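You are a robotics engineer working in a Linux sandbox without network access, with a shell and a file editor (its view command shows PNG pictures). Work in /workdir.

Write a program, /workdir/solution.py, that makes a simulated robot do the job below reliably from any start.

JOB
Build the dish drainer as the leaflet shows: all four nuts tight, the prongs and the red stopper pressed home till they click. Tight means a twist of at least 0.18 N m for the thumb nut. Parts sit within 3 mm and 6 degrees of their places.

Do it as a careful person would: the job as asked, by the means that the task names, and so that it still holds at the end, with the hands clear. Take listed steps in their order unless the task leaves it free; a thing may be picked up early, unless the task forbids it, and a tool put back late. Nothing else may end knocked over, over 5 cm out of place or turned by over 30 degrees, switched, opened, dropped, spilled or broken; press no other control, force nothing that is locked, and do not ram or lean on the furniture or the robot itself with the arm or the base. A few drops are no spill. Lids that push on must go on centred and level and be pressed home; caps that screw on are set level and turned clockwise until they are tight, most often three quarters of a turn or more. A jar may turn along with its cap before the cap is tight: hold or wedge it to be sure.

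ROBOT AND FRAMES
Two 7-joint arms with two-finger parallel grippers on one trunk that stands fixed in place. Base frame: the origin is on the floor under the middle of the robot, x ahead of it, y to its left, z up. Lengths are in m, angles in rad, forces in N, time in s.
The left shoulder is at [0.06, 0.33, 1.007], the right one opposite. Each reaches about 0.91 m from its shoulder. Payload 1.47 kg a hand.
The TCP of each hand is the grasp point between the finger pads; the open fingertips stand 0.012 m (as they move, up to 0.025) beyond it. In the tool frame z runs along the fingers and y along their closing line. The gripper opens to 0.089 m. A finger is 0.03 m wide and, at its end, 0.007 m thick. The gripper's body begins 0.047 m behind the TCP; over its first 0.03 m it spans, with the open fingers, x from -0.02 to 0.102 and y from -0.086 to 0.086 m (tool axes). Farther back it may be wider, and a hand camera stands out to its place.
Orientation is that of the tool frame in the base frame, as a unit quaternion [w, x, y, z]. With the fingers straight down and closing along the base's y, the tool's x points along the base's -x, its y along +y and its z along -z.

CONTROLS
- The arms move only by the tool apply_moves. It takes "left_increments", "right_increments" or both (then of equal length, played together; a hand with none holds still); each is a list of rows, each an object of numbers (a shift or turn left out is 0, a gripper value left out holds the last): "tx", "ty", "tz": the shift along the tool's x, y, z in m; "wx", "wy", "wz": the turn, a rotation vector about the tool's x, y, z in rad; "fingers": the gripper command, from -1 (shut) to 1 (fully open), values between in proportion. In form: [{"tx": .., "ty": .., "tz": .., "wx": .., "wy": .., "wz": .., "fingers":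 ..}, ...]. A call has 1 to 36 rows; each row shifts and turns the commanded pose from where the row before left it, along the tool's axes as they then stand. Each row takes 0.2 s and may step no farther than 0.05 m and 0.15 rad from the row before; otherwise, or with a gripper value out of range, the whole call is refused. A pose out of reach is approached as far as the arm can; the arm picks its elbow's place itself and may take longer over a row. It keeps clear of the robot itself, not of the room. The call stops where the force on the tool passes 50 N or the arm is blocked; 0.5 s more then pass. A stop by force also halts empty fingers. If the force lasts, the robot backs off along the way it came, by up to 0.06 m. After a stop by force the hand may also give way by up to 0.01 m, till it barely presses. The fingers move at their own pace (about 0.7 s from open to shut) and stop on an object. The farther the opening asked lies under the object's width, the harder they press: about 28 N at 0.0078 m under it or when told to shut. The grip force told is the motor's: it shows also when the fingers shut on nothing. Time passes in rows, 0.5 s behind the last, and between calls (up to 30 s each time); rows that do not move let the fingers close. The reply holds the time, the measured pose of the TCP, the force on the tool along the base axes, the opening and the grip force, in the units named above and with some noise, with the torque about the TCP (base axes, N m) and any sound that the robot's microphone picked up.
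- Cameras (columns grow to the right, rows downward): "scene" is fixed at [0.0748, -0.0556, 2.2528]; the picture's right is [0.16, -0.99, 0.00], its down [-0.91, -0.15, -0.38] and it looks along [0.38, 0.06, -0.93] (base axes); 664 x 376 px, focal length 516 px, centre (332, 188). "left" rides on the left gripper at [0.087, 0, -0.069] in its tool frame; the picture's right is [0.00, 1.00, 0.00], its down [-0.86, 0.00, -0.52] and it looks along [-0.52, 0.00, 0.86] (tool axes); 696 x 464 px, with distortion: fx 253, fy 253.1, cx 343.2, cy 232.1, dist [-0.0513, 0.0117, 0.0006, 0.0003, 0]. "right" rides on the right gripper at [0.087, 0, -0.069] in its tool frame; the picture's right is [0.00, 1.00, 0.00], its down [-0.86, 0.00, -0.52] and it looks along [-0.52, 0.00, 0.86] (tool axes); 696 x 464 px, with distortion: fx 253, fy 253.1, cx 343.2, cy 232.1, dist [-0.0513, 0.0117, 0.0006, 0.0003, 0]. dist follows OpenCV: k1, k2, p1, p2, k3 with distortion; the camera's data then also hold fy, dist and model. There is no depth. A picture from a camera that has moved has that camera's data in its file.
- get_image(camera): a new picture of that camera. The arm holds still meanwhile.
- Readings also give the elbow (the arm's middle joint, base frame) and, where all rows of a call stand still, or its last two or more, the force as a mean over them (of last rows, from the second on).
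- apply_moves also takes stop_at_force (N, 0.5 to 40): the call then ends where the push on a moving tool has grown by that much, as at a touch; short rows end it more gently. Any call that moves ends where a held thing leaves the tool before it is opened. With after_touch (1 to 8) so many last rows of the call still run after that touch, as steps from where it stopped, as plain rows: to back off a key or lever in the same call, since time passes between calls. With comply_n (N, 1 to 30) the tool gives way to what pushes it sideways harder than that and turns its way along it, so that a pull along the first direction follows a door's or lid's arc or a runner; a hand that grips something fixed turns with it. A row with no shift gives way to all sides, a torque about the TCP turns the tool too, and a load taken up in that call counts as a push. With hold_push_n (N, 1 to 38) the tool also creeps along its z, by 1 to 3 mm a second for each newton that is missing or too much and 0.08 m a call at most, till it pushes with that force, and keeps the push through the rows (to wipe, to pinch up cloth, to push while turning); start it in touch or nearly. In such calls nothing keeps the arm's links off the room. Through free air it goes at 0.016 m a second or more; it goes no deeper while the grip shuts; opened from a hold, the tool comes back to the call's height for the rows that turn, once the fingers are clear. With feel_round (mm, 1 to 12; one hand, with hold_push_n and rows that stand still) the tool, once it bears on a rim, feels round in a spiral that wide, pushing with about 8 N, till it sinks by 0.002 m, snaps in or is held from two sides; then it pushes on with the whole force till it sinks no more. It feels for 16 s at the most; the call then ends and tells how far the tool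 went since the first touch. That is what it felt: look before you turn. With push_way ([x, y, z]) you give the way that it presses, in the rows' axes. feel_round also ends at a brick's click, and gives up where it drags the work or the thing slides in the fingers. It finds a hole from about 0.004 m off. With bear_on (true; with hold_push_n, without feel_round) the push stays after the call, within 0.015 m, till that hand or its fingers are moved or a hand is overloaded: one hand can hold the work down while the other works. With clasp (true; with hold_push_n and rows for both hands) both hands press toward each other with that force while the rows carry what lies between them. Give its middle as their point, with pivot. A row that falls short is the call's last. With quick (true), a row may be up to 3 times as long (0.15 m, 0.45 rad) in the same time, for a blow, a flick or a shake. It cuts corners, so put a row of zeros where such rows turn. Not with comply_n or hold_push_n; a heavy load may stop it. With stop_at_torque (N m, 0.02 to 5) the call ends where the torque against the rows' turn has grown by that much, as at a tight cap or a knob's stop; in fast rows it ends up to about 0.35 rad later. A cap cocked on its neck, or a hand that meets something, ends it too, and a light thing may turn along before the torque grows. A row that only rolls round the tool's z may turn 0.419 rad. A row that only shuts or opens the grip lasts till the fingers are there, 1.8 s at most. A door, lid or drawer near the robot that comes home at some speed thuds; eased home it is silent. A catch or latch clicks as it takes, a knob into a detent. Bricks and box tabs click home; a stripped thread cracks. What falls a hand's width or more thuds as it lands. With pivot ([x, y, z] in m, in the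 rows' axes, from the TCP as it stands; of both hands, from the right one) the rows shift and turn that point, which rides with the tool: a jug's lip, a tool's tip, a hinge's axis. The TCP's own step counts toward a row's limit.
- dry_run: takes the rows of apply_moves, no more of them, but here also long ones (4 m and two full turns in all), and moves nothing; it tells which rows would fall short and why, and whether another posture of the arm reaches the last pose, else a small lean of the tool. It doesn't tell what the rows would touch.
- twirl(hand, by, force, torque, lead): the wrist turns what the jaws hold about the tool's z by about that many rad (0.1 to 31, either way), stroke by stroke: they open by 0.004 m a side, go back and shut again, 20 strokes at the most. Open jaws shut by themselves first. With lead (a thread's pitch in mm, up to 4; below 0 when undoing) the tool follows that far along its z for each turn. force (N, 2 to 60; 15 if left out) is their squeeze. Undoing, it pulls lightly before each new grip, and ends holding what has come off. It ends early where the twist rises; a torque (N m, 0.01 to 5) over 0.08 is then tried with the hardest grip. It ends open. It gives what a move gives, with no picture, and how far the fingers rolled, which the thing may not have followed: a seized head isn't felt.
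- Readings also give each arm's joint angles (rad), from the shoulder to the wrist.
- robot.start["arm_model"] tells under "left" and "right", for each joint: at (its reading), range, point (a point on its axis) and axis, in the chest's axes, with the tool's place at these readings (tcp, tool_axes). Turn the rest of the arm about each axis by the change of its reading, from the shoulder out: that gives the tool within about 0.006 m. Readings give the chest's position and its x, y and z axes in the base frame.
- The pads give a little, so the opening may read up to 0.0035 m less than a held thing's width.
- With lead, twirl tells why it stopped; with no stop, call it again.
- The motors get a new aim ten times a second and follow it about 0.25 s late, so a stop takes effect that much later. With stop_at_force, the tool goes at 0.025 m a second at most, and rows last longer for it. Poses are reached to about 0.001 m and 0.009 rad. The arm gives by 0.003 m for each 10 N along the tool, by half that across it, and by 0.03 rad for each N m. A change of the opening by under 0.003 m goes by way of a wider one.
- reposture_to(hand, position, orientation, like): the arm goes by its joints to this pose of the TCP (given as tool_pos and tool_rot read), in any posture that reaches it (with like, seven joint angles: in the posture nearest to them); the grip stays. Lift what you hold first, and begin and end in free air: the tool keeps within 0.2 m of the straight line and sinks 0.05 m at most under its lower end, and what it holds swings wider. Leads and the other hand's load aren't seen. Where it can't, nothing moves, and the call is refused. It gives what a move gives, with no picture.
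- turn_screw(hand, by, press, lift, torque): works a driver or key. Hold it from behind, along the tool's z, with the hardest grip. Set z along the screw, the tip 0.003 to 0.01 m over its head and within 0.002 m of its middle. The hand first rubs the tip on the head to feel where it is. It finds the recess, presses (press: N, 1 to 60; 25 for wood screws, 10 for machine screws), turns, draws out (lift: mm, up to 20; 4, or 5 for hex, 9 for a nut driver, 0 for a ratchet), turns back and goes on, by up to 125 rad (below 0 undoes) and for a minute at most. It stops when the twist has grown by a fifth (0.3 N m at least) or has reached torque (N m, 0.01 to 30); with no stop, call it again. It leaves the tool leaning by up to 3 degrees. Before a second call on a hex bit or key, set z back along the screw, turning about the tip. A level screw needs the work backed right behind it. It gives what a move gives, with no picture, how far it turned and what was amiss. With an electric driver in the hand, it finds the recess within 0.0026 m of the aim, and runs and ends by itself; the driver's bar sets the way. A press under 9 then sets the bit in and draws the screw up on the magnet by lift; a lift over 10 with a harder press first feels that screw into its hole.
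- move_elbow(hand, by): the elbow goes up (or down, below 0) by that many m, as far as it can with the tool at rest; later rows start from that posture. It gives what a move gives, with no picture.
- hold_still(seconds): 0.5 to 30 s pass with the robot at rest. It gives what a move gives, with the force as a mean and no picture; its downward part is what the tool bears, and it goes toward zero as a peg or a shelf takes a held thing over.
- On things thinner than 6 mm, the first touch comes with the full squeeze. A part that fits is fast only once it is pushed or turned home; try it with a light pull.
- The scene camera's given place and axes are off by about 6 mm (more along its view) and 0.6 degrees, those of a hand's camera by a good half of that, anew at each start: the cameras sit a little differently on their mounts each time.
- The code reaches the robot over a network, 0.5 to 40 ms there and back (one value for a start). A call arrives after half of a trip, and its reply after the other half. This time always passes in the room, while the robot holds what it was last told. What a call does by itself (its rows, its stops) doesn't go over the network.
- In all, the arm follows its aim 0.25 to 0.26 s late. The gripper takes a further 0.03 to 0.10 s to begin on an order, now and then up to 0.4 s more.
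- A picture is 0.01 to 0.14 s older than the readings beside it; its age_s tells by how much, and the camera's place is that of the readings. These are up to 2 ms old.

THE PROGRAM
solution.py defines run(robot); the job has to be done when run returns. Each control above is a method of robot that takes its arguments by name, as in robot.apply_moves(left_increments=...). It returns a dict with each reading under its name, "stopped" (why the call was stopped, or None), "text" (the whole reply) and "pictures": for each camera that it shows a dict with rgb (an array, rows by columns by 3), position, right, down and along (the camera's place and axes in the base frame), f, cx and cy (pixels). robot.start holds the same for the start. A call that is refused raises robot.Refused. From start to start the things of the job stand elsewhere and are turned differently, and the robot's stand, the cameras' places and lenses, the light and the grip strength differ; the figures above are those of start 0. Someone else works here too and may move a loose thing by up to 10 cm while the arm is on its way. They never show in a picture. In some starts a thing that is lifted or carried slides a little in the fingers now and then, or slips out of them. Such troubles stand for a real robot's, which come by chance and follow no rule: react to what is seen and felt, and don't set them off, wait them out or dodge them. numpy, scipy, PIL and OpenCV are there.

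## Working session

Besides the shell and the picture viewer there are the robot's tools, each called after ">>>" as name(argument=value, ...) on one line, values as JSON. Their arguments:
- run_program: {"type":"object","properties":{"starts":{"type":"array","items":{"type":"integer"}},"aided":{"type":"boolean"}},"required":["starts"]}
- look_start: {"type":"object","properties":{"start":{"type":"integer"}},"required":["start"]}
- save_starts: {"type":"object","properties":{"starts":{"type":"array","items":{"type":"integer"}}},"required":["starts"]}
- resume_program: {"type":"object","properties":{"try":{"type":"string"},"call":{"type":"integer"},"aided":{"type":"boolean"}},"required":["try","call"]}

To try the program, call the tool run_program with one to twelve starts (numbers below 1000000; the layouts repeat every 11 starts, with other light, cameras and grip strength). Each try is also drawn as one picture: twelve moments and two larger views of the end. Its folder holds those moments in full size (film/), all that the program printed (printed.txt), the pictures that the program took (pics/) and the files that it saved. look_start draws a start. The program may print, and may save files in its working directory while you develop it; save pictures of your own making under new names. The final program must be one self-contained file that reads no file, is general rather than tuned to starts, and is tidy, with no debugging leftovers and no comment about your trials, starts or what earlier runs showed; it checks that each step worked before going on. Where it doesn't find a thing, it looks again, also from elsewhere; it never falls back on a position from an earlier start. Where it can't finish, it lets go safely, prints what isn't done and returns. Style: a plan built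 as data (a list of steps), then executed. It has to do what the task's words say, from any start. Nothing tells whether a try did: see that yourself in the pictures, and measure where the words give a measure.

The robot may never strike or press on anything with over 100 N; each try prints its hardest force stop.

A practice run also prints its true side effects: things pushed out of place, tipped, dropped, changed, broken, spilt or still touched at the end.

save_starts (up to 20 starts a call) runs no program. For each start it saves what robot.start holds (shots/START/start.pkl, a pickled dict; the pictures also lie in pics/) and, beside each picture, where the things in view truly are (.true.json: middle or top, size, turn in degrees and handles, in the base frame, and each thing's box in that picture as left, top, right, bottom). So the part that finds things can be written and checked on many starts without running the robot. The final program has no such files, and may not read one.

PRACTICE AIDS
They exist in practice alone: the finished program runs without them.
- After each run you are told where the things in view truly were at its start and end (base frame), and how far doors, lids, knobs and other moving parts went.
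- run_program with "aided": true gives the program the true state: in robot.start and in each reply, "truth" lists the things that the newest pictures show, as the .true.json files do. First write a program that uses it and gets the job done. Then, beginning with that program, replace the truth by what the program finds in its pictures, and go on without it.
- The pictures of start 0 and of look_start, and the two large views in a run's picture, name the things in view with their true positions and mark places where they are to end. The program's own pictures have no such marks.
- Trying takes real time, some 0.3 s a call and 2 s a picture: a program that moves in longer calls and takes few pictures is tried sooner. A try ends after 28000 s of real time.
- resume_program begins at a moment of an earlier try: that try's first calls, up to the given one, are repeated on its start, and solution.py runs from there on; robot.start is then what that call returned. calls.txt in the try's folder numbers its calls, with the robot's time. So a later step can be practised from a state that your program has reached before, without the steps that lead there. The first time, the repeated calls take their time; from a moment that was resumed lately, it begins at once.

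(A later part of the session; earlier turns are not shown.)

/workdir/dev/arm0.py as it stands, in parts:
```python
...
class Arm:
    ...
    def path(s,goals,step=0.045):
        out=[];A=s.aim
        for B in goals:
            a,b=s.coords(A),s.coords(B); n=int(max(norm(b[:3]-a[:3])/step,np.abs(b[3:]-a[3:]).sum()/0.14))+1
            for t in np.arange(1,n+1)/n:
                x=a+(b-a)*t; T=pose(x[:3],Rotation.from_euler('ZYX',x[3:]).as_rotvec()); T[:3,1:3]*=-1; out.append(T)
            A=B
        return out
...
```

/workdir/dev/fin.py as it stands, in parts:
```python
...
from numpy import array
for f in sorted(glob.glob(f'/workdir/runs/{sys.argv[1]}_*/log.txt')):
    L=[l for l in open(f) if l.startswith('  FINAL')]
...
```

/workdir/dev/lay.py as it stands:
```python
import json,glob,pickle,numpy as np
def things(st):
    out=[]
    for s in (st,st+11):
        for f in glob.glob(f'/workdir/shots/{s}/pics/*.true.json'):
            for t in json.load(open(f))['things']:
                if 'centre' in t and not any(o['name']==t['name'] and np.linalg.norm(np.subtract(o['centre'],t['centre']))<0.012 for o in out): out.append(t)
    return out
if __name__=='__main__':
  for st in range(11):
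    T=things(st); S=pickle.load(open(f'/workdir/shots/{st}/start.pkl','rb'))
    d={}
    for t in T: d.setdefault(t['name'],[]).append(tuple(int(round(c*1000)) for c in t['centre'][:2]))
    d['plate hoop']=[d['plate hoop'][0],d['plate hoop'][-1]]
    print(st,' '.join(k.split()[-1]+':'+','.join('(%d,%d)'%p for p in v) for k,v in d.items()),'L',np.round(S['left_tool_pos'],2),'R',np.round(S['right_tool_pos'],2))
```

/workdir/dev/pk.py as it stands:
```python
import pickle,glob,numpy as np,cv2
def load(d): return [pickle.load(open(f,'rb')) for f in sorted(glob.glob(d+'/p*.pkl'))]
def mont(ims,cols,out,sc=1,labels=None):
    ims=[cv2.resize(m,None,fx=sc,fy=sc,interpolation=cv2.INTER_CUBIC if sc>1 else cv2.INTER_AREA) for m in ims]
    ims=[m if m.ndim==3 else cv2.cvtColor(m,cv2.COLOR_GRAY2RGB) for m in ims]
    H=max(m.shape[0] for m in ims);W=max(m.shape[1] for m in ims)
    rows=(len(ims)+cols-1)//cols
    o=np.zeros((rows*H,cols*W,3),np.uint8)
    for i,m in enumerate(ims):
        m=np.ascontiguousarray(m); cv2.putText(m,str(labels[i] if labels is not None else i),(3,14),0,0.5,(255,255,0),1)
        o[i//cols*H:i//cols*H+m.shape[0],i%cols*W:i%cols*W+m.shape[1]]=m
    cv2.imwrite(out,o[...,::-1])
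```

>>> run_program(starts=[200,209,210,211,212,213,214,215,216,217,218,219])

```text
start 200: the program ran to its end; ended at 1319 s after 934 calls; force stops 0; side effects: none; picture: runs/024_start200/film.png
truly, at the start (base frame, m): drainer base middle [0.535, 0.057, 0.764], turned -93.0 degrees; beech rail middle [0.545, 0.3, 0.752], turned 0.0 degrees; beech rail middle [0.545, 0.355, 0.752], turned 0.0 degrees; plate hoop middle [0.62, -0.166, 0.791], turned -90.0 degrees; plate hoop middle [0.62, -0.205, 0.791], turned -90.0 degrees; plate hoop middle [0.62, -0.243, 0.791], turned -90.0 degrees; plate hoop middle [0.62, -0.281, 0.791], turned -90.0 degrees; plate hoop middle [0.62, -0.318, 0.791], turned -90.0 degrees; plate hoop middle [0.62, -0.356, 0.791], turned -90.0 degrees; cutlery cup middle [0.544, -0.461, 0.784], turned -151.0 degrees; cutlery cup middle [0.854, -0.268, 0.784], turned -172.0 degrees; thumb nut middle [0.467, 0.468, 0.752], turned 51.0 degrees; thumb nut middle [0.738, 0.289, 0.748], turned -149.0 degrees; thumb nut middle [0.804, 0.437, 0.748], turned -145.0 degrees; thumb nut middle [0.518, 0.491, 0.752], turned 72.0 degrees; glass prong middle [0.369, 0.266, 0.783], turned 130.0 degrees
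truly, at the end (base frame, m): drainer base middle [0.532, 0.057, 0.764], turned -93.0 degrees; beech rail middle [0.506, 0.094, 0.768], turned -93.0 degrees; beech rail middle [0.616, 0.089, 0.768], turned -93.0 degrees; plate hoop middle [0.557, 0.016, 0.807], turned -92.0 degrees; plate hoop middle [0.559, 0.046, 0.807], turned -92.0 degrees; plate hoop middle [0.56, 0.076, 0.807], turned -92.0 degrees; plate hoop middle [0.562, 0.106, 0.807], turned -92.0 degrees; plate hoop middle [0.565, 0.166, 0.807], turned -92.0 degrees; plate hoop middle [0.563, 0.137, 0.807], turned -92.0 degrees; cutlery cup middle [0.597, -0.073, 0.792], turned -79.0 degrees; cutlery cup middle [0.514, -0.068, 0.792], turned -174.0 degrees; thumb nut middle [0.622, 0.198, 0.784], turned -43.0 degrees; thumb nut middle [0.609, -0.022, 0.784], turned 161.0 degrees; thumb nut middle [0.512, 0.204, 0.784], turned 134.0 degrees; thumb nut middle [0.499, -0.015, 0.784], turned -87.0 degrees; glass prong middle [0.448, 0.102, 0.792], turned 112.0 degrees
The dish drainer is built.

start 209: the program ran to its end; ended at 1327 s after 919 calls; force stops 0; side effects: none; picture: runs/024_start209/film.png
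truly, at the start (base frame, m): drainer base middle [0.584, -0.036, 0.764], turned -177.0 degrees; beech rail middle [0.595, 0.25, 0.752], turned 0.0 degrees; beech rail middle [0.595, 0.305, 0.752], turned 0.0 degrees; plate hoop middle [0.67, -0.217, 0.791], turned -90.0 degrees; plate hoop middle [0.67, -0.254, 0.791], turned -90.0 degrees; plate hoop middle [0.67, -0.292, 0.791], turned -90.0 degrees; plate hoop middle [0.67, -0.33, 0.791], turned -90.0 degrees; plate hoop middle [0.67, -0.368, 0.791], turned -90.0 degrees; plate hoop middle [0.67, -0.406, 0.791], turned -90.0 degrees; cutlery cup middle [0.538, -0.287, 0.788], turned -19.0 degrees; cutlery cup middle [0.69, -0.469, 0.784], turned 4.0 degrees; thumb nut middle [0.575, 0.15, 0.748], turned -174.0 degrees; thumb nut middle [0.884, 0.334, 0.748], turned 58.0 degrees; thumb nut middle [0.513, 0.131, 0.748], turned -117.0 degrees; thumb nut middle [0.453, 0.158, 0.748], turned 57.0 degrees; glass prong middle [0.507, 0.532, 0.783], turned 154.0 degrees
truly, at the end (base frame, m): drainer base middle [0.541, -0.03, 0.764], turned -177.0 degrees; beech rail middle [0.575, 0.0, 0.768], turned 3.0 degrees; beech rail middle [0.582, -0.11, 0.768], turned 3.0 degrees; plate hoop middle [0.504, -0.06, 0.807], turned 4.0 degrees; plate hoop middle [0.534, -0.057, 0.807], turned 4.0 degrees; plate hoop middle [0.563, -0.057, 0.807], turned 4.0 degrees; plate hoop middle [0.593, -0.054, 0.807], turned 4.0 degrees; plate hoop middle [0.653, -0.051, 0.807], turned 4.0 degrees; plate hoop middle [0.623, -0.053, 0.807], turned 4.0 degrees; cutlery cup middle [0.42, -0.11, 0.792], turned 14.0 degrees; cutlery cup middle [0.414, -0.028, 0.792], turned 65.0 degrees; thumb nut middle [0.472, -0.117, 0.784], turned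 147.0 degrees; thumb nut middle [0.466, -0.007, 0.784], turned 30.0 degrees; thumb nut middle [0.685, 0.006, 0.784], turned -100.0 degrees; thumb nut middle [0.692, -0.103, 0.784], turned 42.0 degrees; glass prong middle [0.656, 0.063, 0.792], turned 97.0 degrees
Trouble in tightening nut 3 of 4: no hand has room to turn the nut
Trouble in tightening nut 3 of 4: no hand has room to turn the nut
The dish drainer is built.

start 210: the program ran to its end; ended at 1369 s after 967 calls; force stops 0; side effects: none; picture: runs/024_start210/film.png
truly, at the start (base frame, m): drainer base middle [0.699, -0.097, 0.764], turned -89.0 degrees; beech rail middle [0.645, 0.15, 0.752], turned 0.0 degrees; beech rail middle [0.645, 0.205, 0.752], turned 0.0 degrees; plate hoop middle [0.72, -0.316, 0.791], turned -90.0 degrees; plate hoop middle [0.72, -0.355, 0.791], turned -90.0 degrees; plate hoop middle [0.72, -0.392, 0.791], turned -90.0 degrees; plate hoop middle [0.72, -0.431, 0.791], turned -90.0 degrees; plate hoop middle [0.72, -0.468, 0.791], turned -90.0 degrees; plate hoop middle [0.72, -0.506, 0.791], turned -90.0 degrees; cutlery cup middle [0.783, -0.604, 0.784], turned -87.0 degrees; cutlery cup middle [0.522, -0.481, 0.788], turned 103.0 degrees; thumb nut middle [0.521, 0.283, 0.752], turned -70.0 degrees; thumb nut middle [0.834, 0.335, 0.748], turned -48.0 degrees; thumb nut middle [0.574, 0.268, 0.752], turned -95.0 degrees; thumb nut middle [0.504, 0.397, 0.748], turned 154.0 degrees; glass prong middle [0.486, -0.065, 0.783], turned 179.0 degrees
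truly, at the end (base frame, m): drainer base middle [0.625, -0.092, 0.764], turned -88.0 degrees; beech rail middle [0.597, -0.057, 0.768], turned -88.0 degrees; beech rail middle [0.706, -0.053, 0.768], turned 92.0 degrees; plate hoop middle [0.649, 0.02, 0.807], turned -87.0 degrees; plate hoop middle [0.65, -0.01, 0.807], turned -87.0 degrees; plate hoop middle [0.651, -0.04, 0.807], turned -87.0 degrees; plate hoop middle [0.652, -0.07, 0.807], turned -87.0 degrees; plate hoop middle [0.653, -0.101, 0.807], turned -87.0 degrees; plate hoop middle [0.655, -0.13, 0.807], turned -87.0 degrees; cutlery cup middle [0.702, -0.216, 0.792], turned -24.0 degrees; cutlery cup middle [0.621, -0.22, 0.792], turned 135.0 degrees; thumb nut middle [0.593, 0.053, 0.784], turned -111.0 degrees; thumb nut middle [0.6, -0.167, 0.784], turned -106.0 degrees; thumb nut middle [0.703, 0.056, 0.784], turned -138.0 degrees; thumb nut middle [0.71, -0.164, 0.784], turned 151.0 degrees; glass prong middle [0.541, -0.135, 0.792], turned 164.0 degrees
Trouble in fitting nut 2 of 4: the nut isn't where it was
The dish drainer is built.

start 211: the program ran to its end; ended at 1515 s after 1120 calls; force stops 0; side effects: none; picture: runs/024_start211/film.png
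truly, at the start (base frame, m): drainer base middle [0.535, 0.057, 0.764], turned -93.0 degrees; beech rail middle [0.545, 0.3, 0.752], turned 0.0 degrees; beech rail middle [0.545, 0.355, 0.752], turned 0.0 degrees; plate hoop middle [0.62, -0.167, 0.791], turned -90.0 degrees; plate hoop middle [0.62, -0.205, 0.791], turned -90.0 degrees; plate hoop middle [0.62, -0.243, 0.791], turned -90.0 degrees; plate hoop middle [0.62, -0.281, 0.791], turned -90.0 degrees; plate hoop middle [0.62, -0.319, 0.791], turned -90.0 degrees; plate hoop middle [0.62, -0.357, 0.791], turned -90.0 degrees; cutlery cup middle [0.544, -0.461, 0.784], turned -151.0 degrees; cutlery cup middle [0.853, -0.269, 0.784], turned -172.0 degrees; thumb nut middle [0.467, 0.468, 0.752], turned 51.0 degrees; thumb nut middle [0.738, 0.289, 0.748], turned -149.0 degrees; thumb nut middle [0.804, 0.437, 0.748], turned -145.0 degrees; thumb nut middle [0.518, 0.491, 0.752], turned 72.0 degrees; glass prong middle [0.369, 0.266, 0.783], turned 130.0 degrees
truly, at the end (base frame, m): drainer base middle [0.534, 0.057, 0.764], turned -94.0 degrees; beech rail middle [0.508, 0.094, 0.768], turned -94.0 degrees; beech rail middle [0.618, 0.088, 0.768], turned -93.0 degrees; plate hoop middle [0.558, 0.017, 0.807], turned -93.0 degrees; plate hoop middle [0.561, 0.046, 0.807], turned -93.0 degrees; plate hoop middle [0.563, 0.076, 0.807], turned -92.0 degrees; plate hoop middle [0.564, 0.107, 0.807], turned -93.0 degrees; plate hoop middle [0.568, 0.166, 0.807], turned -92.0 degrees; plate hoop middle [0.566, 0.136, 0.807], turned -93.0 degrees; cutlery cup middle [0.599, -0.074, 0.792], turned -79.0 degrees; cutlery cup middle [0.516, -0.069, 0.792], turned -176.0 degrees; thumb nut middle [0.625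, 0.198, 0.784], turned -44.0 degrees; thumb nut middle [0.611, -0.022, 0.784], turned 162.0 degrees; thumb nut middle [0.515, 0.205, 0.784], turned 138.0 degrees; thumb nut middle [0.501, -0.015, 0.784], turned -87.0 degrees; glass prong middle [0.451, 0.102, 0.792], turned 111.0 degrees
Trouble in fitting prong 3 of 3: the prong wouldn't go into its place
The dish drainer is built.

start 212: the program ran to its end; ended at 1313 s after 954 calls; force stops 0; side effects: none; picture: runs/024_start212/film.png
truly, at the start (base frame, m): drainer base middle [0.484, -0.002, 0.764], turned 6.0 degrees; beech rail middle [0.495, 0.2, 0.752], turned 0.0 degrees; beech rail middle [0.495, 0.255, 0.752], turned 0.0 degrees; plate hoop middle [0.59, -0.26, 0.791], turned -93.0 degrees; plate hoop middle [0.588, -0.298, 0.791], turned -93.0 degrees; plate hoop middle [0.586, -0.336, 0.791], turned -93.0 degrees; plate hoop middle [0.585, -0.374, 0.791], turned -93.0 degrees; plate hoop middle [0.583, -0.412, 0.791], turned -93.0 degrees; plate hoop middle [0.581, -0.45, 0.791], turned -93.0 degrees; cutlery cup middle [0.475, -0.344, 0.788], turned 178.0 degrees; cutlery cup middle [0.548, -0.562, 0.784], turned 170.0 degrees; thumb nut middle [0.525, 0.473, 0.748], turned 13.0 degrees; thumb nut middle [0.663, 0.397, 0.748], turned 151.0 degrees; thumb nut middle [0.367, 0.312, 0.752], turned 84.0 degrees; thumb nut middle [0.501, 0.385, 0.752], turned -142.0 degrees; glass prong middle [0.628, 0.3, 0.787], turned 91.0 degrees
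truly, at the end (base frame, m): drainer base middle [0.48, 0.0, 0.764], turned 5.0 degrees; beech rail middle [0.447, -0.03, 0.768], turned 5.0 degrees; beech rail middle [0.437, 0.079, 0.768], turned 5.0 degrees; plate hoop middle [0.366, 0.018, 0.807], turned 6.0 degrees; plate hoop middle [0.427, 0.023, 0.807], turned 6.0 degrees; plate hoop middle [0.397, 0.021, 0.807], turned 6.0 degrees; plate hoop middle [0.457, 0.025, 0.807], turned 6.0 degrees; plate hoop middle [0.487, 0.029, 0.807], turned 6.0 degrees; plate hoop middle [0.516, 0.031, 0.807], turned 6.0 degrees; cutlery cup middle [0.601, 0.082, 0.792], turned -146.0 degrees; cutlery cup middle [0.608, 0.002, 0.792], turned -110.0 degrees; thumb nut middle [0.328, 0.07, 0.784], turned -41.0 degrees; thumb nut middle [0.556, -0.021, 0.784], turned 96.0 degrees; thumb nut middle [0.547, 0.088, 0.784], turned 41.0 degrees; thumb nut middle [0.337, -0.04, 0.784], turned -123.0 degrees; glass prong middle [0.528, -0.082, 0.792], turned 51.0 degrees
The dish drainer is built.

start 213: the program ran to its end; ended at 1594 s after 1130 calls; force stops 0; side effects: none; picture: runs/024_start213/film.png
truly, at the start (base frame, m): drainer base middle [0.682, 0.021, 0.764], turned -90.0 degrees; beech rail middle [0.645, 0.25, 0.752], turned 0.0 degrees; beech rail middle [0.645, 0.305, 0.752], turned 0.0 degrees; plate hoop middle [0.72, -0.216, 0.791], turned -90.0 degrees; plate hoop middle [0.72, -0.255, 0.791], turned -90.0 degrees; plate hoop middle [0.72, -0.292, 0.791], turned -90.0 degrees; plate hoop middle [0.72, -0.331, 0.791], turned -90.0 degrees; plate hoop middle [0.72, -0.368, 0.791], turned -90.0 degrees; plate hoop middle [0.72, -0.406, 0.791], turned -90.0 degrees; cutlery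 cup middle [0.504, -0.111, 0.784], turned -4.0 degrees; cutlery cup middle [0.612, -0.27, 0.788], turned 148.0 degrees; thumb nut middle [0.673, 0.433, 0.752], turned -29.0 degrees; thumb nut middle [0.469, 0.266, 0.748], turned 145.0 degrees; thumb nut middle [0.56, 0.375, 0.752], turned -53.0 degrees; thumb nut middle [0.655, 0.378, 0.752], turned 90.0 degrees; glass prong middle [0.462, 0.383, 0.783], turned -117.0 degrees
truly, at the end (base frame, m): drainer base middle [0.622, 0.025, 0.764], turned -90.0 degrees; beech rail middle [0.594, 0.061, 0.768], turned -90.0 degrees; beech rail middle [0.704, 0.061, 0.768], turned -90.0 degrees; plate hoop middle [0.649, 0.046, 0.807], turned -90.0 degrees; plate hoop middle [0.649, 0.076, 0.807], turned -89.0 degrees; plate hoop middle [0.649, 0.136, 0.807], turned -90.0 degrees; plate hoop middle [0.649, 0.106, 0.807], turned -90.0 degrees; plate hoop middle [0.649, 0.016, 0.807], turned -89.0 degrees; plate hoop middle [0.65, -0.014, 0.807], turned -90.0 degrees; cutlery cup middle [0.695, -0.102, 0.792], turned -19.0 degrees; cutlery cup middle [0.614, -0.101, 0.792], turned 163.0 degrees; thumb nut middle [0.595, -0.049, 0.784], turned -157.0 degrees; thumb nut middle [0.594, 0.171, 0.784], turned 116.0 degrees; thumb nut middle [0.704, 0.171, 0.784], turned -88.0 degrees; thumb nut middle [0.705, -0.049, 0.784], turned 17.0 degrees; glass prong middle [0.536, 0.065, 0.792], turned -161.0 degrees
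Trouble in fitting nut 4 of 4: the nut slid in the fingers
Trouble in fitting nut 4 of 4: the nut isn't where it was
Trouble in fitting green cup 1 of 1: the green cup isn't where it was
The dish drainer is built.

start 214: the program ran to its end; ended at 1331 s after 929 calls; force stops 0; side effects: none; picture: runs/024_start214/film.png
truly, at the start (base frame, m): drainer base middle [0.562, 0.059, 0.764], turned -87.0 degrees; beech rail middle [0.545, 0.3, 0.752], turned 0.0 degrees; beech rail middle [0.545, 0.355, 0.752], turned 0.0 degrees; plate hoop middle [0.62, -0.166, 0.791], turned -90.0 degrees; plate hoop middle [0.62, -0.205, 0.791], turned -90.0 degrees; plate hoop middle [0.62, -0.243, 0.791], turned -90.0 degrees; plate hoop middle [0.62, -0.281, 0.791], turned -90.0 degrees; plate hoop middle [0.62, -0.318, 0.791], turned -90.0 degrees; plate hoop middle [0.62, -0.356, 0.791], turned -90.0 degrees; cutlery cup middle [0.589, -0.459, 0.784], turned 168.0 degrees; cutlery cup middle [0.388, 0.136, 0.784], turned 90.0 degrees; thumb nut middle [0.527, 0.591, 0.748], turned 121.0 degrees; thumb nut middle [0.769, 0.349, 0.748], turned 48.0 degrees; thumb nut middle [0.629, 0.454, 0.752], turned -36.0 degrees; thumb nut middle [0.664, 0.403, 0.752], turned 151.0 degrees; glass prong middle [0.474, 0.586, 0.783], turned 65.0 degrees
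truly, at the end (base frame, m): drainer base middle [0.561, 0.062, 0.764], turned -87.0 degrees; beech rail middle [0.641, 0.102, 0.768], turned -87.0 degrees; beech rail middle [0.532, 0.097, 0.768], turned -87.0 degrees; plate hoop middle [0.591, 0.025, 0.807], turned -86.0 degrees; plate hoop middle [0.589, 0.055, 0.807], turned -86.0 degrees; plate hoop middle [0.588, 0.085, 0.807], turned -86.0 degrees; plate hoop middle [0.586, 0.115, 0.807], turned -86.0 degrees; plate hoop middle [0.583, 0.175, 0.807], turned -87.0 degrees; plate hoop middle [0.585, 0.145, 0.807], turned -86.0 degrees; cutlery cup middle [0.64, -0.062, 0.792], turned -128.0 degrees; cutlery cup middle [0.559, -0.066, 0.792], turned 78.0 degrees; thumb nut middle [0.526, 0.206, 0.784], turned 63.0 degrees; thumb nut middle [0.537, -0.013, 0.784], turned -36.0 degrees; thumb nut middle [0.636, 0.212, 0.784], turned -93.0 degrees; thumb nut middle [0.647, -0.008, 0.784], turned 116.0 degrees; glass prong middle [0.477, 0.018, 0.792], turned -8.0 degrees
The dish drainer is built.

start 215: the program ran to its end; ended at 1448 s after 1037 calls; force stops 0; side effects: none; picture: runs/024_start215/film.png
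truly, at the start (base frame, m): drainer base middle [0.635, -0.038, 0.764], turned -87.0 degrees; beech rail middle [0.595, 0.2, 0.752], turned 0.0 degrees; beech rail middle [0.595, 0.255, 0.752], turned 0.0 degrees; plate hoop middle [0.67, -0.266, 0.791], turned -90.0 degrees; plate hoop middle [0.67, -0.304, 0.791], turned -90.0 degrees; plate hoop middle [0.67, -0.343, 0.791], turned -90.0 degrees; plate hoop middle [0.67, -0.381, 0.791], turned -90.0 degrees; plate hoop middle [0.67, -0.418, 0.791], turned -90.0 degrees; plate hoop middle [0.67, -0.456, 0.791], turned -90.0 degrees; cutlery cup middle [0.554, -0.279, 0.788], turned 8.0 degrees; cutlery cup middle [0.447, -0.128, 0.784], turned 4.0 degrees; thumb nut middle [0.64, 0.463, 0.748], turned 127.0 degrees; thumb nut middle [0.478, 0.337, 0.752], turned 110.0 degrees; thumb nut middle [0.808, 0.345, 0.748], turned 177.0 degrees; thumb nut middle [0.491, 0.388, 0.752], turned 115.0 degrees; glass prong middle [0.628, 0.321, 0.787], turned -178.0 degrees
truly, at the end (base frame, m): drainer base middle [0.598, -0.034, 0.764], turned -88.0 degrees; beech rail middle [0.569, 0.002, 0.768], turned -88.0 degrees; beech rail middle [0.68, 0.006, 0.768], turned -88.0 degrees; plate hoop middle [0.623, 0.049, 0.807], turned -87.0 degrees; plate hoop middle [0.621, 0.078, 0.807], turned -87.0 degrees; plate hoop middle [0.624, 0.018, 0.807], turned -87.0 degrees; plate hoop middle [0.625, -0.011, 0.807], turned -87.0 degrees; plate hoop middle [0.626, -0.041, 0.807], turned -87.0 degrees; plate hoop middle [0.626, -0.072, 0.807], turned -87.0 degrees; cutlery cup middle [0.675, -0.159, 0.792], turned -4.0 degrees; cutlery cup middle [0.594, -0.161, 0.792], turned 21.0 degrees; thumb nut middle [0.675, 0.115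, 0.784], turned 83.0 degrees; thumb nut middle [0.565, 0.111, 0.784], turned 24.0 degrees; thumb nut middle [0.683, -0.105, 0.784], turned 120.0 degrees; thumb nut middle [0.573, -0.109, 0.784], turned -36.0 degrees; glass prong middle [0.514, -0.077, 0.792], turned 138.0 degrees
The dish drainer is built.

start 216: the program ran to its end; ended at 1552 s after 1179 calls; force stops 0; side effects: none; picture: runs/024_start216/film.png
truly, at the start (base frame, m): drainer base middle [0.448, 0.062, 0.764], turned -89.0 degrees; beech rail middle [0.395, 0.3, 0.752], turned 0.0 degrees; beech rail middle [0.395, 0.355, 0.752], turned 0.0 degrees; plate hoop middle [0.47, -0.166, 0.791], turned -90.0 degrees; plate hoop middle [0.47, -0.205, 0.791], turned -90.0 degrees; plate hoop middle [0.47, -0.243, 0.791], turned -90.0 degrees; plate hoop middle [0.47, -0.281, 0.791], turned -90.0 degrees; plate hoop middle [0.47, -0.318, 0.791], turned -90.0 degrees; plate hoop middle [0.47, -0.356, 0.791], turned -90.0 degrees; cutlery cup middle [0.529, -0.443, 0.784], turned 177.0 degrees; cutlery cup middle [0.352, -0.269, 0.788], turned -169.0 degrees; thumb nut middle [0.363, 0.413, 0.752], turned -44.0 degrees; thumb nut middle [0.675, 0.434, 0.748], turned 108.0 degrees; thumb nut middle [0.21, 0.205, 0.748], turned -88.0 degrees; thumb nut middle [0.265, 0.582, 0.748], turned -57.0 degrees; glass prong middle [0.219, 0.353, 0.783], turned -17.0 degrees
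truly, at the end (base frame, m): drainer base middle [0.447, 0.063, 0.764], turned -89.0 degrees; beech rail middle [0.528, 0.102, 0.768], turned -88.0 degrees; beech rail middle [0.419, 0.098, 0.768], turned -89.0 degrees; plate hoop middle [0.476, 0.025, 0.807], turned -87.0 degrees; plate hoop middle [0.475, 0.055, 0.807], turned -87.0 degrees; plate hoop middle [0.474, 0.085, 0.807], turned -87.0 degrees; plate hoop middle [0.473, 0.115, 0.807], turned -87.0 degrees; plate hoop middle [0.471, 0.175, 0.807], turned -87.0 degrees; plate hoop middle [0.472, 0.145, 0.807], turned -87.0 degrees; cutlery cup middle [0.522, -0.061, 0.792], turned -136.0 degrees; cutlery cup middle [0.44, -0.063, 0.792], turned -139.0 degrees; thumb nut middle [0.525, 0.211, 0.784], turned -90.0 degrees; thumb nut middle [0.531, -0.009, 0.784], turned 50.0 degrees; thumb nut middle [0.421, -0.011, 0.784], turned -100.0 degrees; thumb nut middle [0.415, 0.209, 0.784], turned -134.0 degrees; glass prong middle [0.358, 0.181, 0.792], turned -150.0 degrees
Trouble in fitting rail 1 of 2: the rail isn't where it was
The dish drainer is built.

start 217: the program ran to its end; ended at 1391 s after 1010 calls; force stops 0; side effects: none; picture: runs/024_start217/film.png
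truly, at the start (base frame, m): drainer base middle [0.593, 0.051, 0.764], turned -89.0 degrees; beech rail middle [0.545, 0.3, 0.752], turned 0.0 degrees; beech rail middle [0.545, 0.355, 0.752], turned 0.0 degrees; plate hoop middle [0.62, -0.166, 0.791], turned -90.0 degrees; plate hoop middle [0.62, -0.205, 0.791], turned -90.0 degrees; plate hoop middle [0.62, -0.243, 0.791], turned -90.0 degrees; plate hoop middle [0.62, -0.281, 0.791], turned -90.0 degrees; plate hoop middle [0.62, -0.318, 0.791], turned -90.0 degrees; plate hoop middle [0.62, -0.356, 0.791], turned -90.0 degrees; cutlery cup middle [0.398, 0.049, 0.784], turned -14.0 degrees; cutlery cup middle [0.584, -0.438, 0.784], turned -67.0 degrees; thumb nut middle [0.375, 0.33, 0.748], turned 71.0 degrees; thumb nut middle [0.504, 0.445, 0.752], turned -54.0 degrees; thumb nut middle [0.417, 0.161, 0.748], turned -75.0 degrees; thumb nut middle [0.596, 0.576, 0.748], turned 51.0 degrees; glass prong middle [0.569, 0.485, 0.787], turned -4.0 degrees
truly, at the end (base frame, m): drainer base middle [0.593, 0.052, 0.764], turned -89.0 degrees; beech rail middle [0.565, 0.087, 0.768], turned -89.0 degrees; beech rail middle [0.675, 0.088, 0.768], turned -89.0 degrees; plate hoop middle [0.618, 0.163, 0.807], turned -89.0 degrees; plate hoop middle [0.62, 0.012, 0.807], turned -89.0 degrees; plate hoop middle [0.62, 0.042, 0.807], turned -89.0 degrees; plate hoop middle [0.62, 0.073, 0.807], turned -89.0 degrees; plate hoop middle [0.619, 0.133, 0.807], turned -89.0 degrees; plate hoop middle [0.62, 0.102, 0.807], turned -89.0 degrees; cutlery cup middle [0.667, -0.075, 0.792], turned -46.0 degrees; cutlery cup middle [0.583, -0.075, 0.792], turned -21.0 degrees; thumb nut middle [0.565, -0.023, 0.784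], turned 25.0 degrees; thumb nut middle [0.675, -0.022, 0.784], turned -115.0 degrees; thumb nut middle [0.563, 0.197, 0.784], turned -98.0 degrees; thumb nut middle [0.673, 0.198, 0.784], turned -8.0 degrees; glass prong middle [0.507, 0.011, 0.792], turned -47.0 degrees
The dish drainer is built.

start 218: the program ran to its end; ended at 1409 s after 1017 calls; force stops 0; side effects: none; picture: runs/024_start218/film.png
truly, at the start (base frame, m): drainer base middle [0.678, 0.055, 0.764], turned -87.0 degrees; beech rail middle [0.645, 0.3, 0.752], turned 0.0 degrees; beech rail middle [0.645, 0.355, 0.752], turned 0.0 degrees; plate hoop middle [0.724, -0.181, 0.791], turned -91.0 degrees; plate hoop middle [0.723, -0.219, 0.791], turned -91.0 degrees; plate hoop middle [0.723, -0.257, 0.791], turned -91.0 degrees; plate hoop middle [0.723, -0.295, 0.791], turned -91.0 degrees; plate hoop middle [0.722, -0.333, 0.791], turned -91.0 degrees; plate hoop middle [0.722, -0.371, 0.791], turned -91.0 degrees; cutlery cup middle [0.491, -0.004, 0.784], turned 14.0 degrees; cutlery cup middle [0.605, -0.222, 0.788], turned -50.0 degrees; thumb nut middle [0.497, 0.114, 0.748], turned -5.0 degrees; thumb nut middle [0.501, 0.215, 0.748], turned 97.0 degrees; thumb nut middle [0.459, 0.421, 0.748], turned -38.0 degrees; thumb nut middle [0.675, 0.438, 0.752], turned -81.0 degrees; glass prong middle [0.517, 0.569, 0.783], turned -74.0 degrees
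truly, at the end (base frame, m): drainer base middle [0.598, 0.057, 0.764], turned -86.0 degrees; beech rail middle [0.568, 0.092, 0.768], turned -86.0 degrees; beech rail middle [0.677, 0.099, 0.768], turned -86.0 degrees; plate hoop middle [0.627, 0.021, 0.807], turned -85.0 degrees; plate hoop middle [0.625, 0.05, 0.807], turned -85.0 degrees; plate hoop middle [0.623, 0.081, 0.807], turned -86.0 degrees; plate hoop middle [0.617, 0.17, 0.807], turned -85.0 degrees; plate hoop middle [0.619, 0.14, 0.807], turned -85.0 degrees; plate hoop middle [0.621, 0.11, 0.807], turned -85.0 degrees; cutlery cup middle [0.679, -0.064, 0.792], turned 2.0 degrees; cutlery cup middle [0.597, -0.07, 0.792], turned -47.0 degrees; thumb nut middle [0.669, 0.209, 0.784], turned -2.0 degrees; thumb nut middle [0.56, 0.201, 0.784], turned 87.0 degrees; thumb nut middle [0.575, -0.018, 0.784], turned -95.0 degrees; thumb nut middle [0.685, -0.011, 0.784], turned -138.0 degrees; glass prong middle [0.515, 0.011, 0.792], turned -145.0 degrees
The dish drainer is built.

start 219: the program ran to its end; ended at 2038 s after 1463 calls; force stops 0; side effects: none; picture: runs/024_start219/film.png
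truly, at the start (base frame, m): drainer base middle [0.647, 0.001, 0.764], turned -89.0 degrees; beech rail middle [0.583, 0.298, 0.752], turned -176.0 degrees; beech rail middle [0.415, 0.308, 0.748], turned 93.0 degrees; plate hoop middle [0.67, -0.216, 0.791], turned -90.0 degrees; plate hoop middle [0.67, -0.255, 0.791], turned -90.0 degrees; plate hoop middle [0.67, -0.293, 0.791], turned -90.0 degrees; plate hoop middle [0.67, -0.331, 0.791], turned -90.0 degrees; plate hoop middle [0.67, -0.368, 0.791], turned -90.0 degrees; plate hoop middle [0.67, -0.406, 0.791], turned -90.0 degrees; cutlery cup middle [0.538, -0.487, 0.784], turned 143.0 degrees; cutlery cup middle [0.442, -0.021, 0.784], turned -18.0 degrees; thumb nut middle [0.679, 0.376, 0.752], turned 65.0 degrees; thumb nut middle [0.471, 0.245, 0.752], turned 149.0 degrees; thumb nut middle [0.625, 0.512, 0.748], turned -16.0 degrees; thumb nut middle [0.678, 0.427, 0.752], turned -60.0 degrees; glass prong middle [0.84, 0.324, 0.783], turned 119.0 degrees
truly, at the end (base frame, m): drainer base middle [0.617, 0.005, 0.764], turned -89.0 degrees; beech rail middle [0.698, 0.042, 0.768], turned 91.0 degrees; beech rail middle [0.588, 0.04, 0.768], turned -89.0 degrees; plate hoop middle [0.643, 0.025, 0.807], turned -88.0 degrees; plate hoop middle [0.643, 0.056, 0.807], turned -88.0 degrees; plate hoop middle [0.641, 0.116, 0.807], turned -88.0 degrees; plate hoop middle [0.642, 0.087, 0.807], turned -88.0 degrees; plate hoop middle [0.644, -0.004, 0.807], turned -88.0 degrees; plate hoop middle [0.645, -0.034, 0.807], turned -88.0 degrees; cutlery cup middle [0.692, -0.121, 0.792], turned 175.0 degrees; cutlery cup middle [0.61, -0.122, 0.792], turned -47.0 degrees; thumb nut middle [0.7,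 -0.067, 0.784], turned -43.0 degrees; thumb nut middle [0.59, -0.07, 0.784], turned 127.0 degrees; thumb nut middle [0.696, 0.152, 0.784], turned -130.0 degrees; thumb nut middle [0.586, 0.15, 0.784], turned -32.0 degrees; glass prong middle [0.528, 0.123, 0.792], turned 61.0 degrees
Trouble in fitting nut 3 of 4: the nut slid in the fingers
Trouble in fitting nut 4 of 4: a nut isn't in its place
Trouble in checking the drainer: a hoop leans
Trouble in checking the drainer: a hoop leans
Trouble in checking the drainer: a hoop leans
The dish drainer is built.
```

```bash
cd /workdir; ls runs/024_start209; ls runs/024_start209/film | head -30; ls runs/024_start209/pics | head -5; ls runs/024_start209/pics | wc -l; sed -n 1,5p runs/024_start209/calls.txt; cat dev/env.py; du -sh runs; df -h . | tail -1
```

```text
calls.txt
film
film.png
pics
printed.txt
solution.py
00_0s.png
01_37s.png
02_80s.png
03_118s.png
04_219s.png
05_307s.png
06_470s.png
07_648s.png
08_801s.png
09_936s.png
10_1155s.png
11_1327s.png
000_left.json
000_left.png
000_right.json
000_right.png
000_scene.json
306
1 1.1 s apply_moves
2 2.9 s apply_moves
3 7.2 s apply_moves
4 8.3 s apply_moves
5 10.0 s apply_moves
import glob,json,os,sys,time,pickle
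sys.path.insert(0,'/workdir/dev')
from pk import mont
for _f in sorted(glob.glob('/workdir/src/*.py')): exec(compile(open(_f).read(),_f,'exec'))
np.set_printoptions(precision=2,suppress=True,linewidth=200)
def picture(f):
    p=json.load(open(f[:-4]+'.json')); p['rgb']=cv2.imread(f)[...,::-1].copy(); return p
def survey_views(st,cams=None):
    if cams is None:
        cams={}
        for h in('left','right'):
            c=Camera(); c.mount,c.balance=pickle.load(open('/workdir/dev/cal9.pkl','rb'))[st,h]; cams[h]=c
    return {h:[View(picture(f),cams[h],0.0887) for f in sorted(glob.glob(f'/workdir/runs/009_start{st}/pics/*_{h}.png'))[1:]] for h in cams}
def draw(v,things,sc=1,crop=None,half=60):
    m=cv2.resize(np.clip(v.rgb*1.25,0,255).astype(np.uint8),None,fx=sc,fy=sc,interpolation=cv2.INTER_CUBIC)
    for t in things:
        for ch,P,N in t.kind.outlines(v,t.frame):
            uv=v.project(P); f,s,ok=find_edges(v.rgb@np.float32(ch),v.clear(),uv,N,2)
            for (a,b),g,o in zip((uv+.5)*sc-.5,(s>6)&(abs(f)<1),ok):
                if o: cv2.circle(m,(int(round(a)),int(round(b))),int(sc>=2),(0,255,0) if g else (255,0,255),-1)
    if crop is not None:
        c=v.project(np.array(crop))*sc; m=cv2.getRectSubPix(m,(int(2*half*sc),)*2,(float(round(c[0]))+.5,float(round(c[1]))+.5))
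    return m
import lay
def true_base(st):
    t=[t for t in lay.things(st%11) if t['name']=='drainer base'][0]; return upright([*t['centre'][:2],TABLE],np.radians(t['yaw']))
def run_views(run,n=8):
    cams={h:Camera() for h in('left','right')}
    fs=[f for f in sorted(glob.glob(f'/workdir/runs/{run}/pics/*.png'),key=lambda f:int(os.path.basename(f).split('_')[0])) if 'scene' not in f and '/000_' not in f][:n]
    vs=[View(picture(f),cams['left' if 'left' in f else 'right'],0.0887) for f in fs]
    for c in cams.values(): balance_colours(c,[v for v in vs[:8] if v.camera is c])
    return vs,list(cams.values())
def builder(st=0):
    class R: start=pickle.load(open(f'/workdir/shots/{st%11}/start.pkl','rb'))
    return Builder(R)
import re
@lru_cache(None)
def logpics(run):
    ns=[int(m.group(1)) for m in re.finditer(r'#(\d+) pic',open(f'/workdir/runs/{run}/log.txt').read())]
    fs=[f for f in sorted(glob.glob(f'/workdir/runs/{run}/pics/*.png'),key=lambda f:int(os.path.basename(f).split('_')[0])) if '/000_' not in f]
    if len(fs)>len(ns): fs=fs[-len(ns):]
    return dict(zip(ns,fs))
def state(run,n):
    fs=sorted(glob.glob(f'/workdir/runs/{run}/s[0-9]*.pkl'))
    S=pickle.load(open(([f for f in fs if int(f[-8:-4])<=n] or fs[:1])[-1],'rb'))
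    if S['maps'] is None: S['maps']=pickle.load(open(fs[0],'rb'))['maps']
    return S
def logview(run,n):
    f=logpics(run)[n]; S=state(run,n); side='left' if 'left' in f else 'right'
    c=Camera(); c.mount,c.balance=S['cams'][side=='right']
    w=88.7
    for m in re.finditer(r'#(\d+) %s \w+ .* w ([\d.]+) '%side[0],open(f'/workdir/runs/{run}/log.txt').read()):
        if int(m.group(1))<n: w=float(m.group(2))
    return View(picture(f),c,w/1000)
def world(run,n):
    S=state(run,n); W=World(); W.table,W.floor,W.ground=S['maps']; W.base=Thing(BASE,S['base']); W.leaflet=Thing(LEAFLET,S['leaflet'])
    for k,f,seat,m in S['parts']:
        t=Thing(PARTS[k],f); t.match=m; t.seat=seat; W.parts.append(t)
    return W
def nums(s): return np.array([float(x) for x in re.findall(r'-?\d+\.?\d*',s)])
def inhands(run,name):
    L=open(f'/workdir/runs/{run}/log.txt').read().split('\n'); out=[]
    for i,l in enumerate(L):
        if l.startswith('  inhand '+name):
            n=int(re.search(r'#(\d+) pic',' '.join(L[i-6:i][::-1])).group(1)); v=logview(run,n); k=[p for p in PARTS if p.name==name][0]
            e=nums(l); p=nums(L[i-1])[-3:]*MM
            out.append((n,v,p+v.tool[:3,:3]@e[:3]*MM,e[3],p))
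    return out
6.1G	runs
/dev/vda        252G  7.8G   74G  10% /
```

View /workdir/runs/024_start219/film.png

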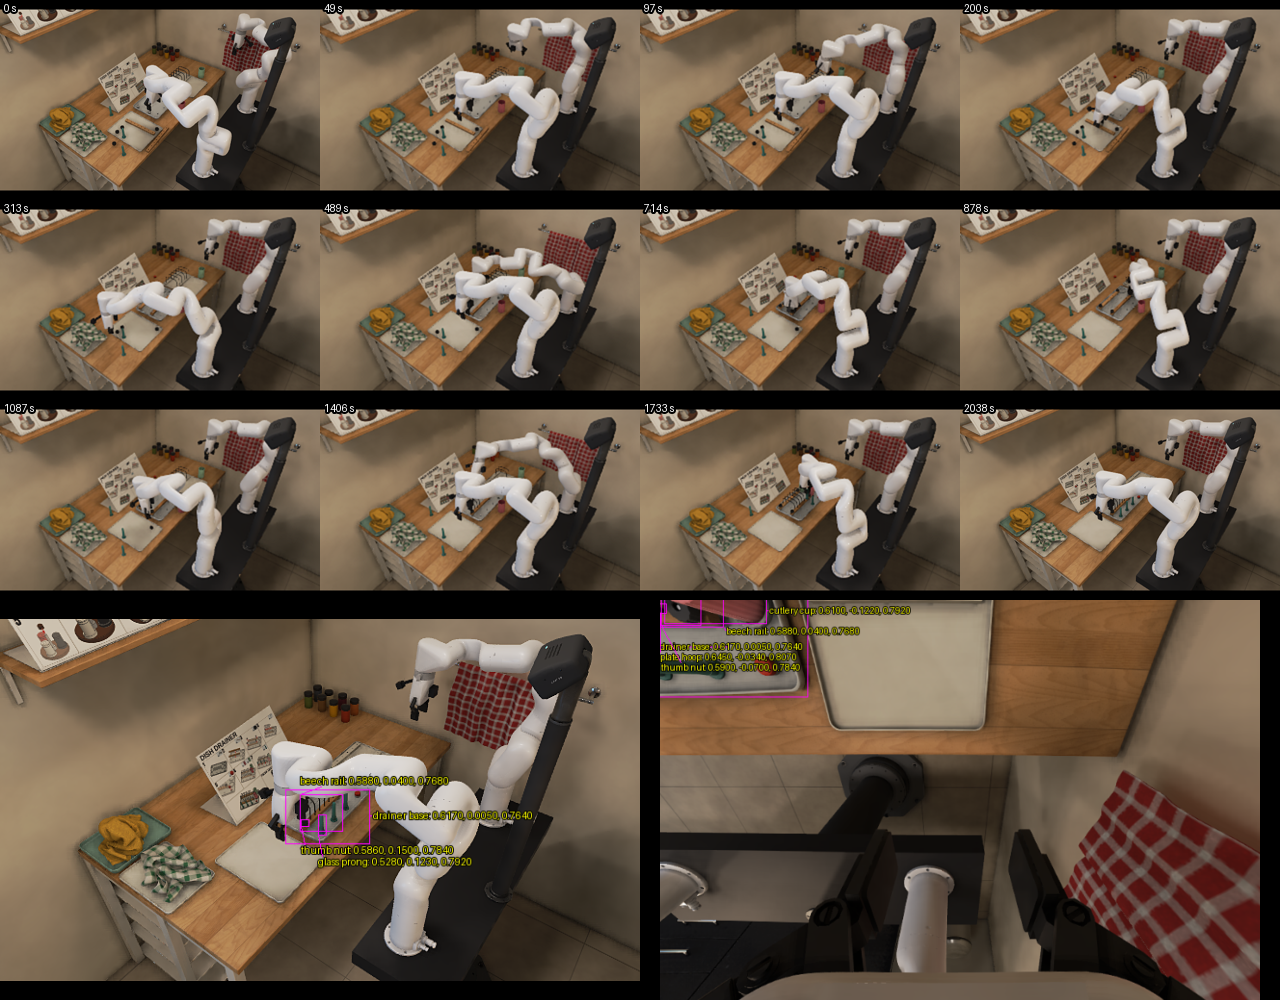

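```bash
cd /workdir; cat dev/pk.py; cat > dev/last.py <<'E'
from env import *
ims=[]
for r in sorted(glob.glob(f'/workdir/runs/{sys.argv[1]}_*')):
    fs=sorted(glob.glob(r+'/pics/*.png'),key=lambda f:int(os.path.basename(f).split('_')[0]))
    m=cv2.imread(fs[-int(sys.argv[2]) if len(sys.argv)>2 else -2])[30:300,140:540]
    m=np.clip(m*(120/m.mean()),0,255).astype(np.uint8)
    cv2.putText(m,r[-3:],(5,20),0,0.7,(0,255,255),2); ims.append(m)
while len(ims)%3: ims.append(0*ims[0])
cv2.imwrite('/workdir/tmp/last.png',np.vstack([np.hstack(ims[i:i+3]) for i in range(0,len(ims),3)]))
E
cd dev; python last.py 024
```

```text
import pickle,glob,numpy as np,cv2
def load(d): return [pickle.load(open(f,'rb')) for f in sorted(glob.glob(d+'/p*.pkl'))]
def mont(ims,cols,out,sc=1,labels=None):
    ims=[cv2.resize(m,None,fx=sc,fy=sc,interpolation=cv2.INTER_CUBIC if sc>1 else cv2.INTER_AREA) for m in ims]
    ims=[m if m.ndim==3 else cv2.cvtColor(m,cv2.COLOR_GRAY2RGB) for m in ims]
    H=max(m.shape[0] for m in ims);W=max(m.shape[1] for m in ims)
    rows=(len(ims)+cols-1)//cols
    o=np.zeros((rows*H,cols*W,3),np.uint8)
    for i,m in enumerate(ims):
        m=np.ascontiguousarray(m); cv2.putText(m,str(labels[i] if labels is not None else i),(3,14),0,0.5,(255,255,0),1)
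        o[i//cols*H:i//cols*H+m.shape[0],i%cols*W:i%cols*W+m.shape[1]]=m
    cv2.imwrite(out,o[...,::-1])
```

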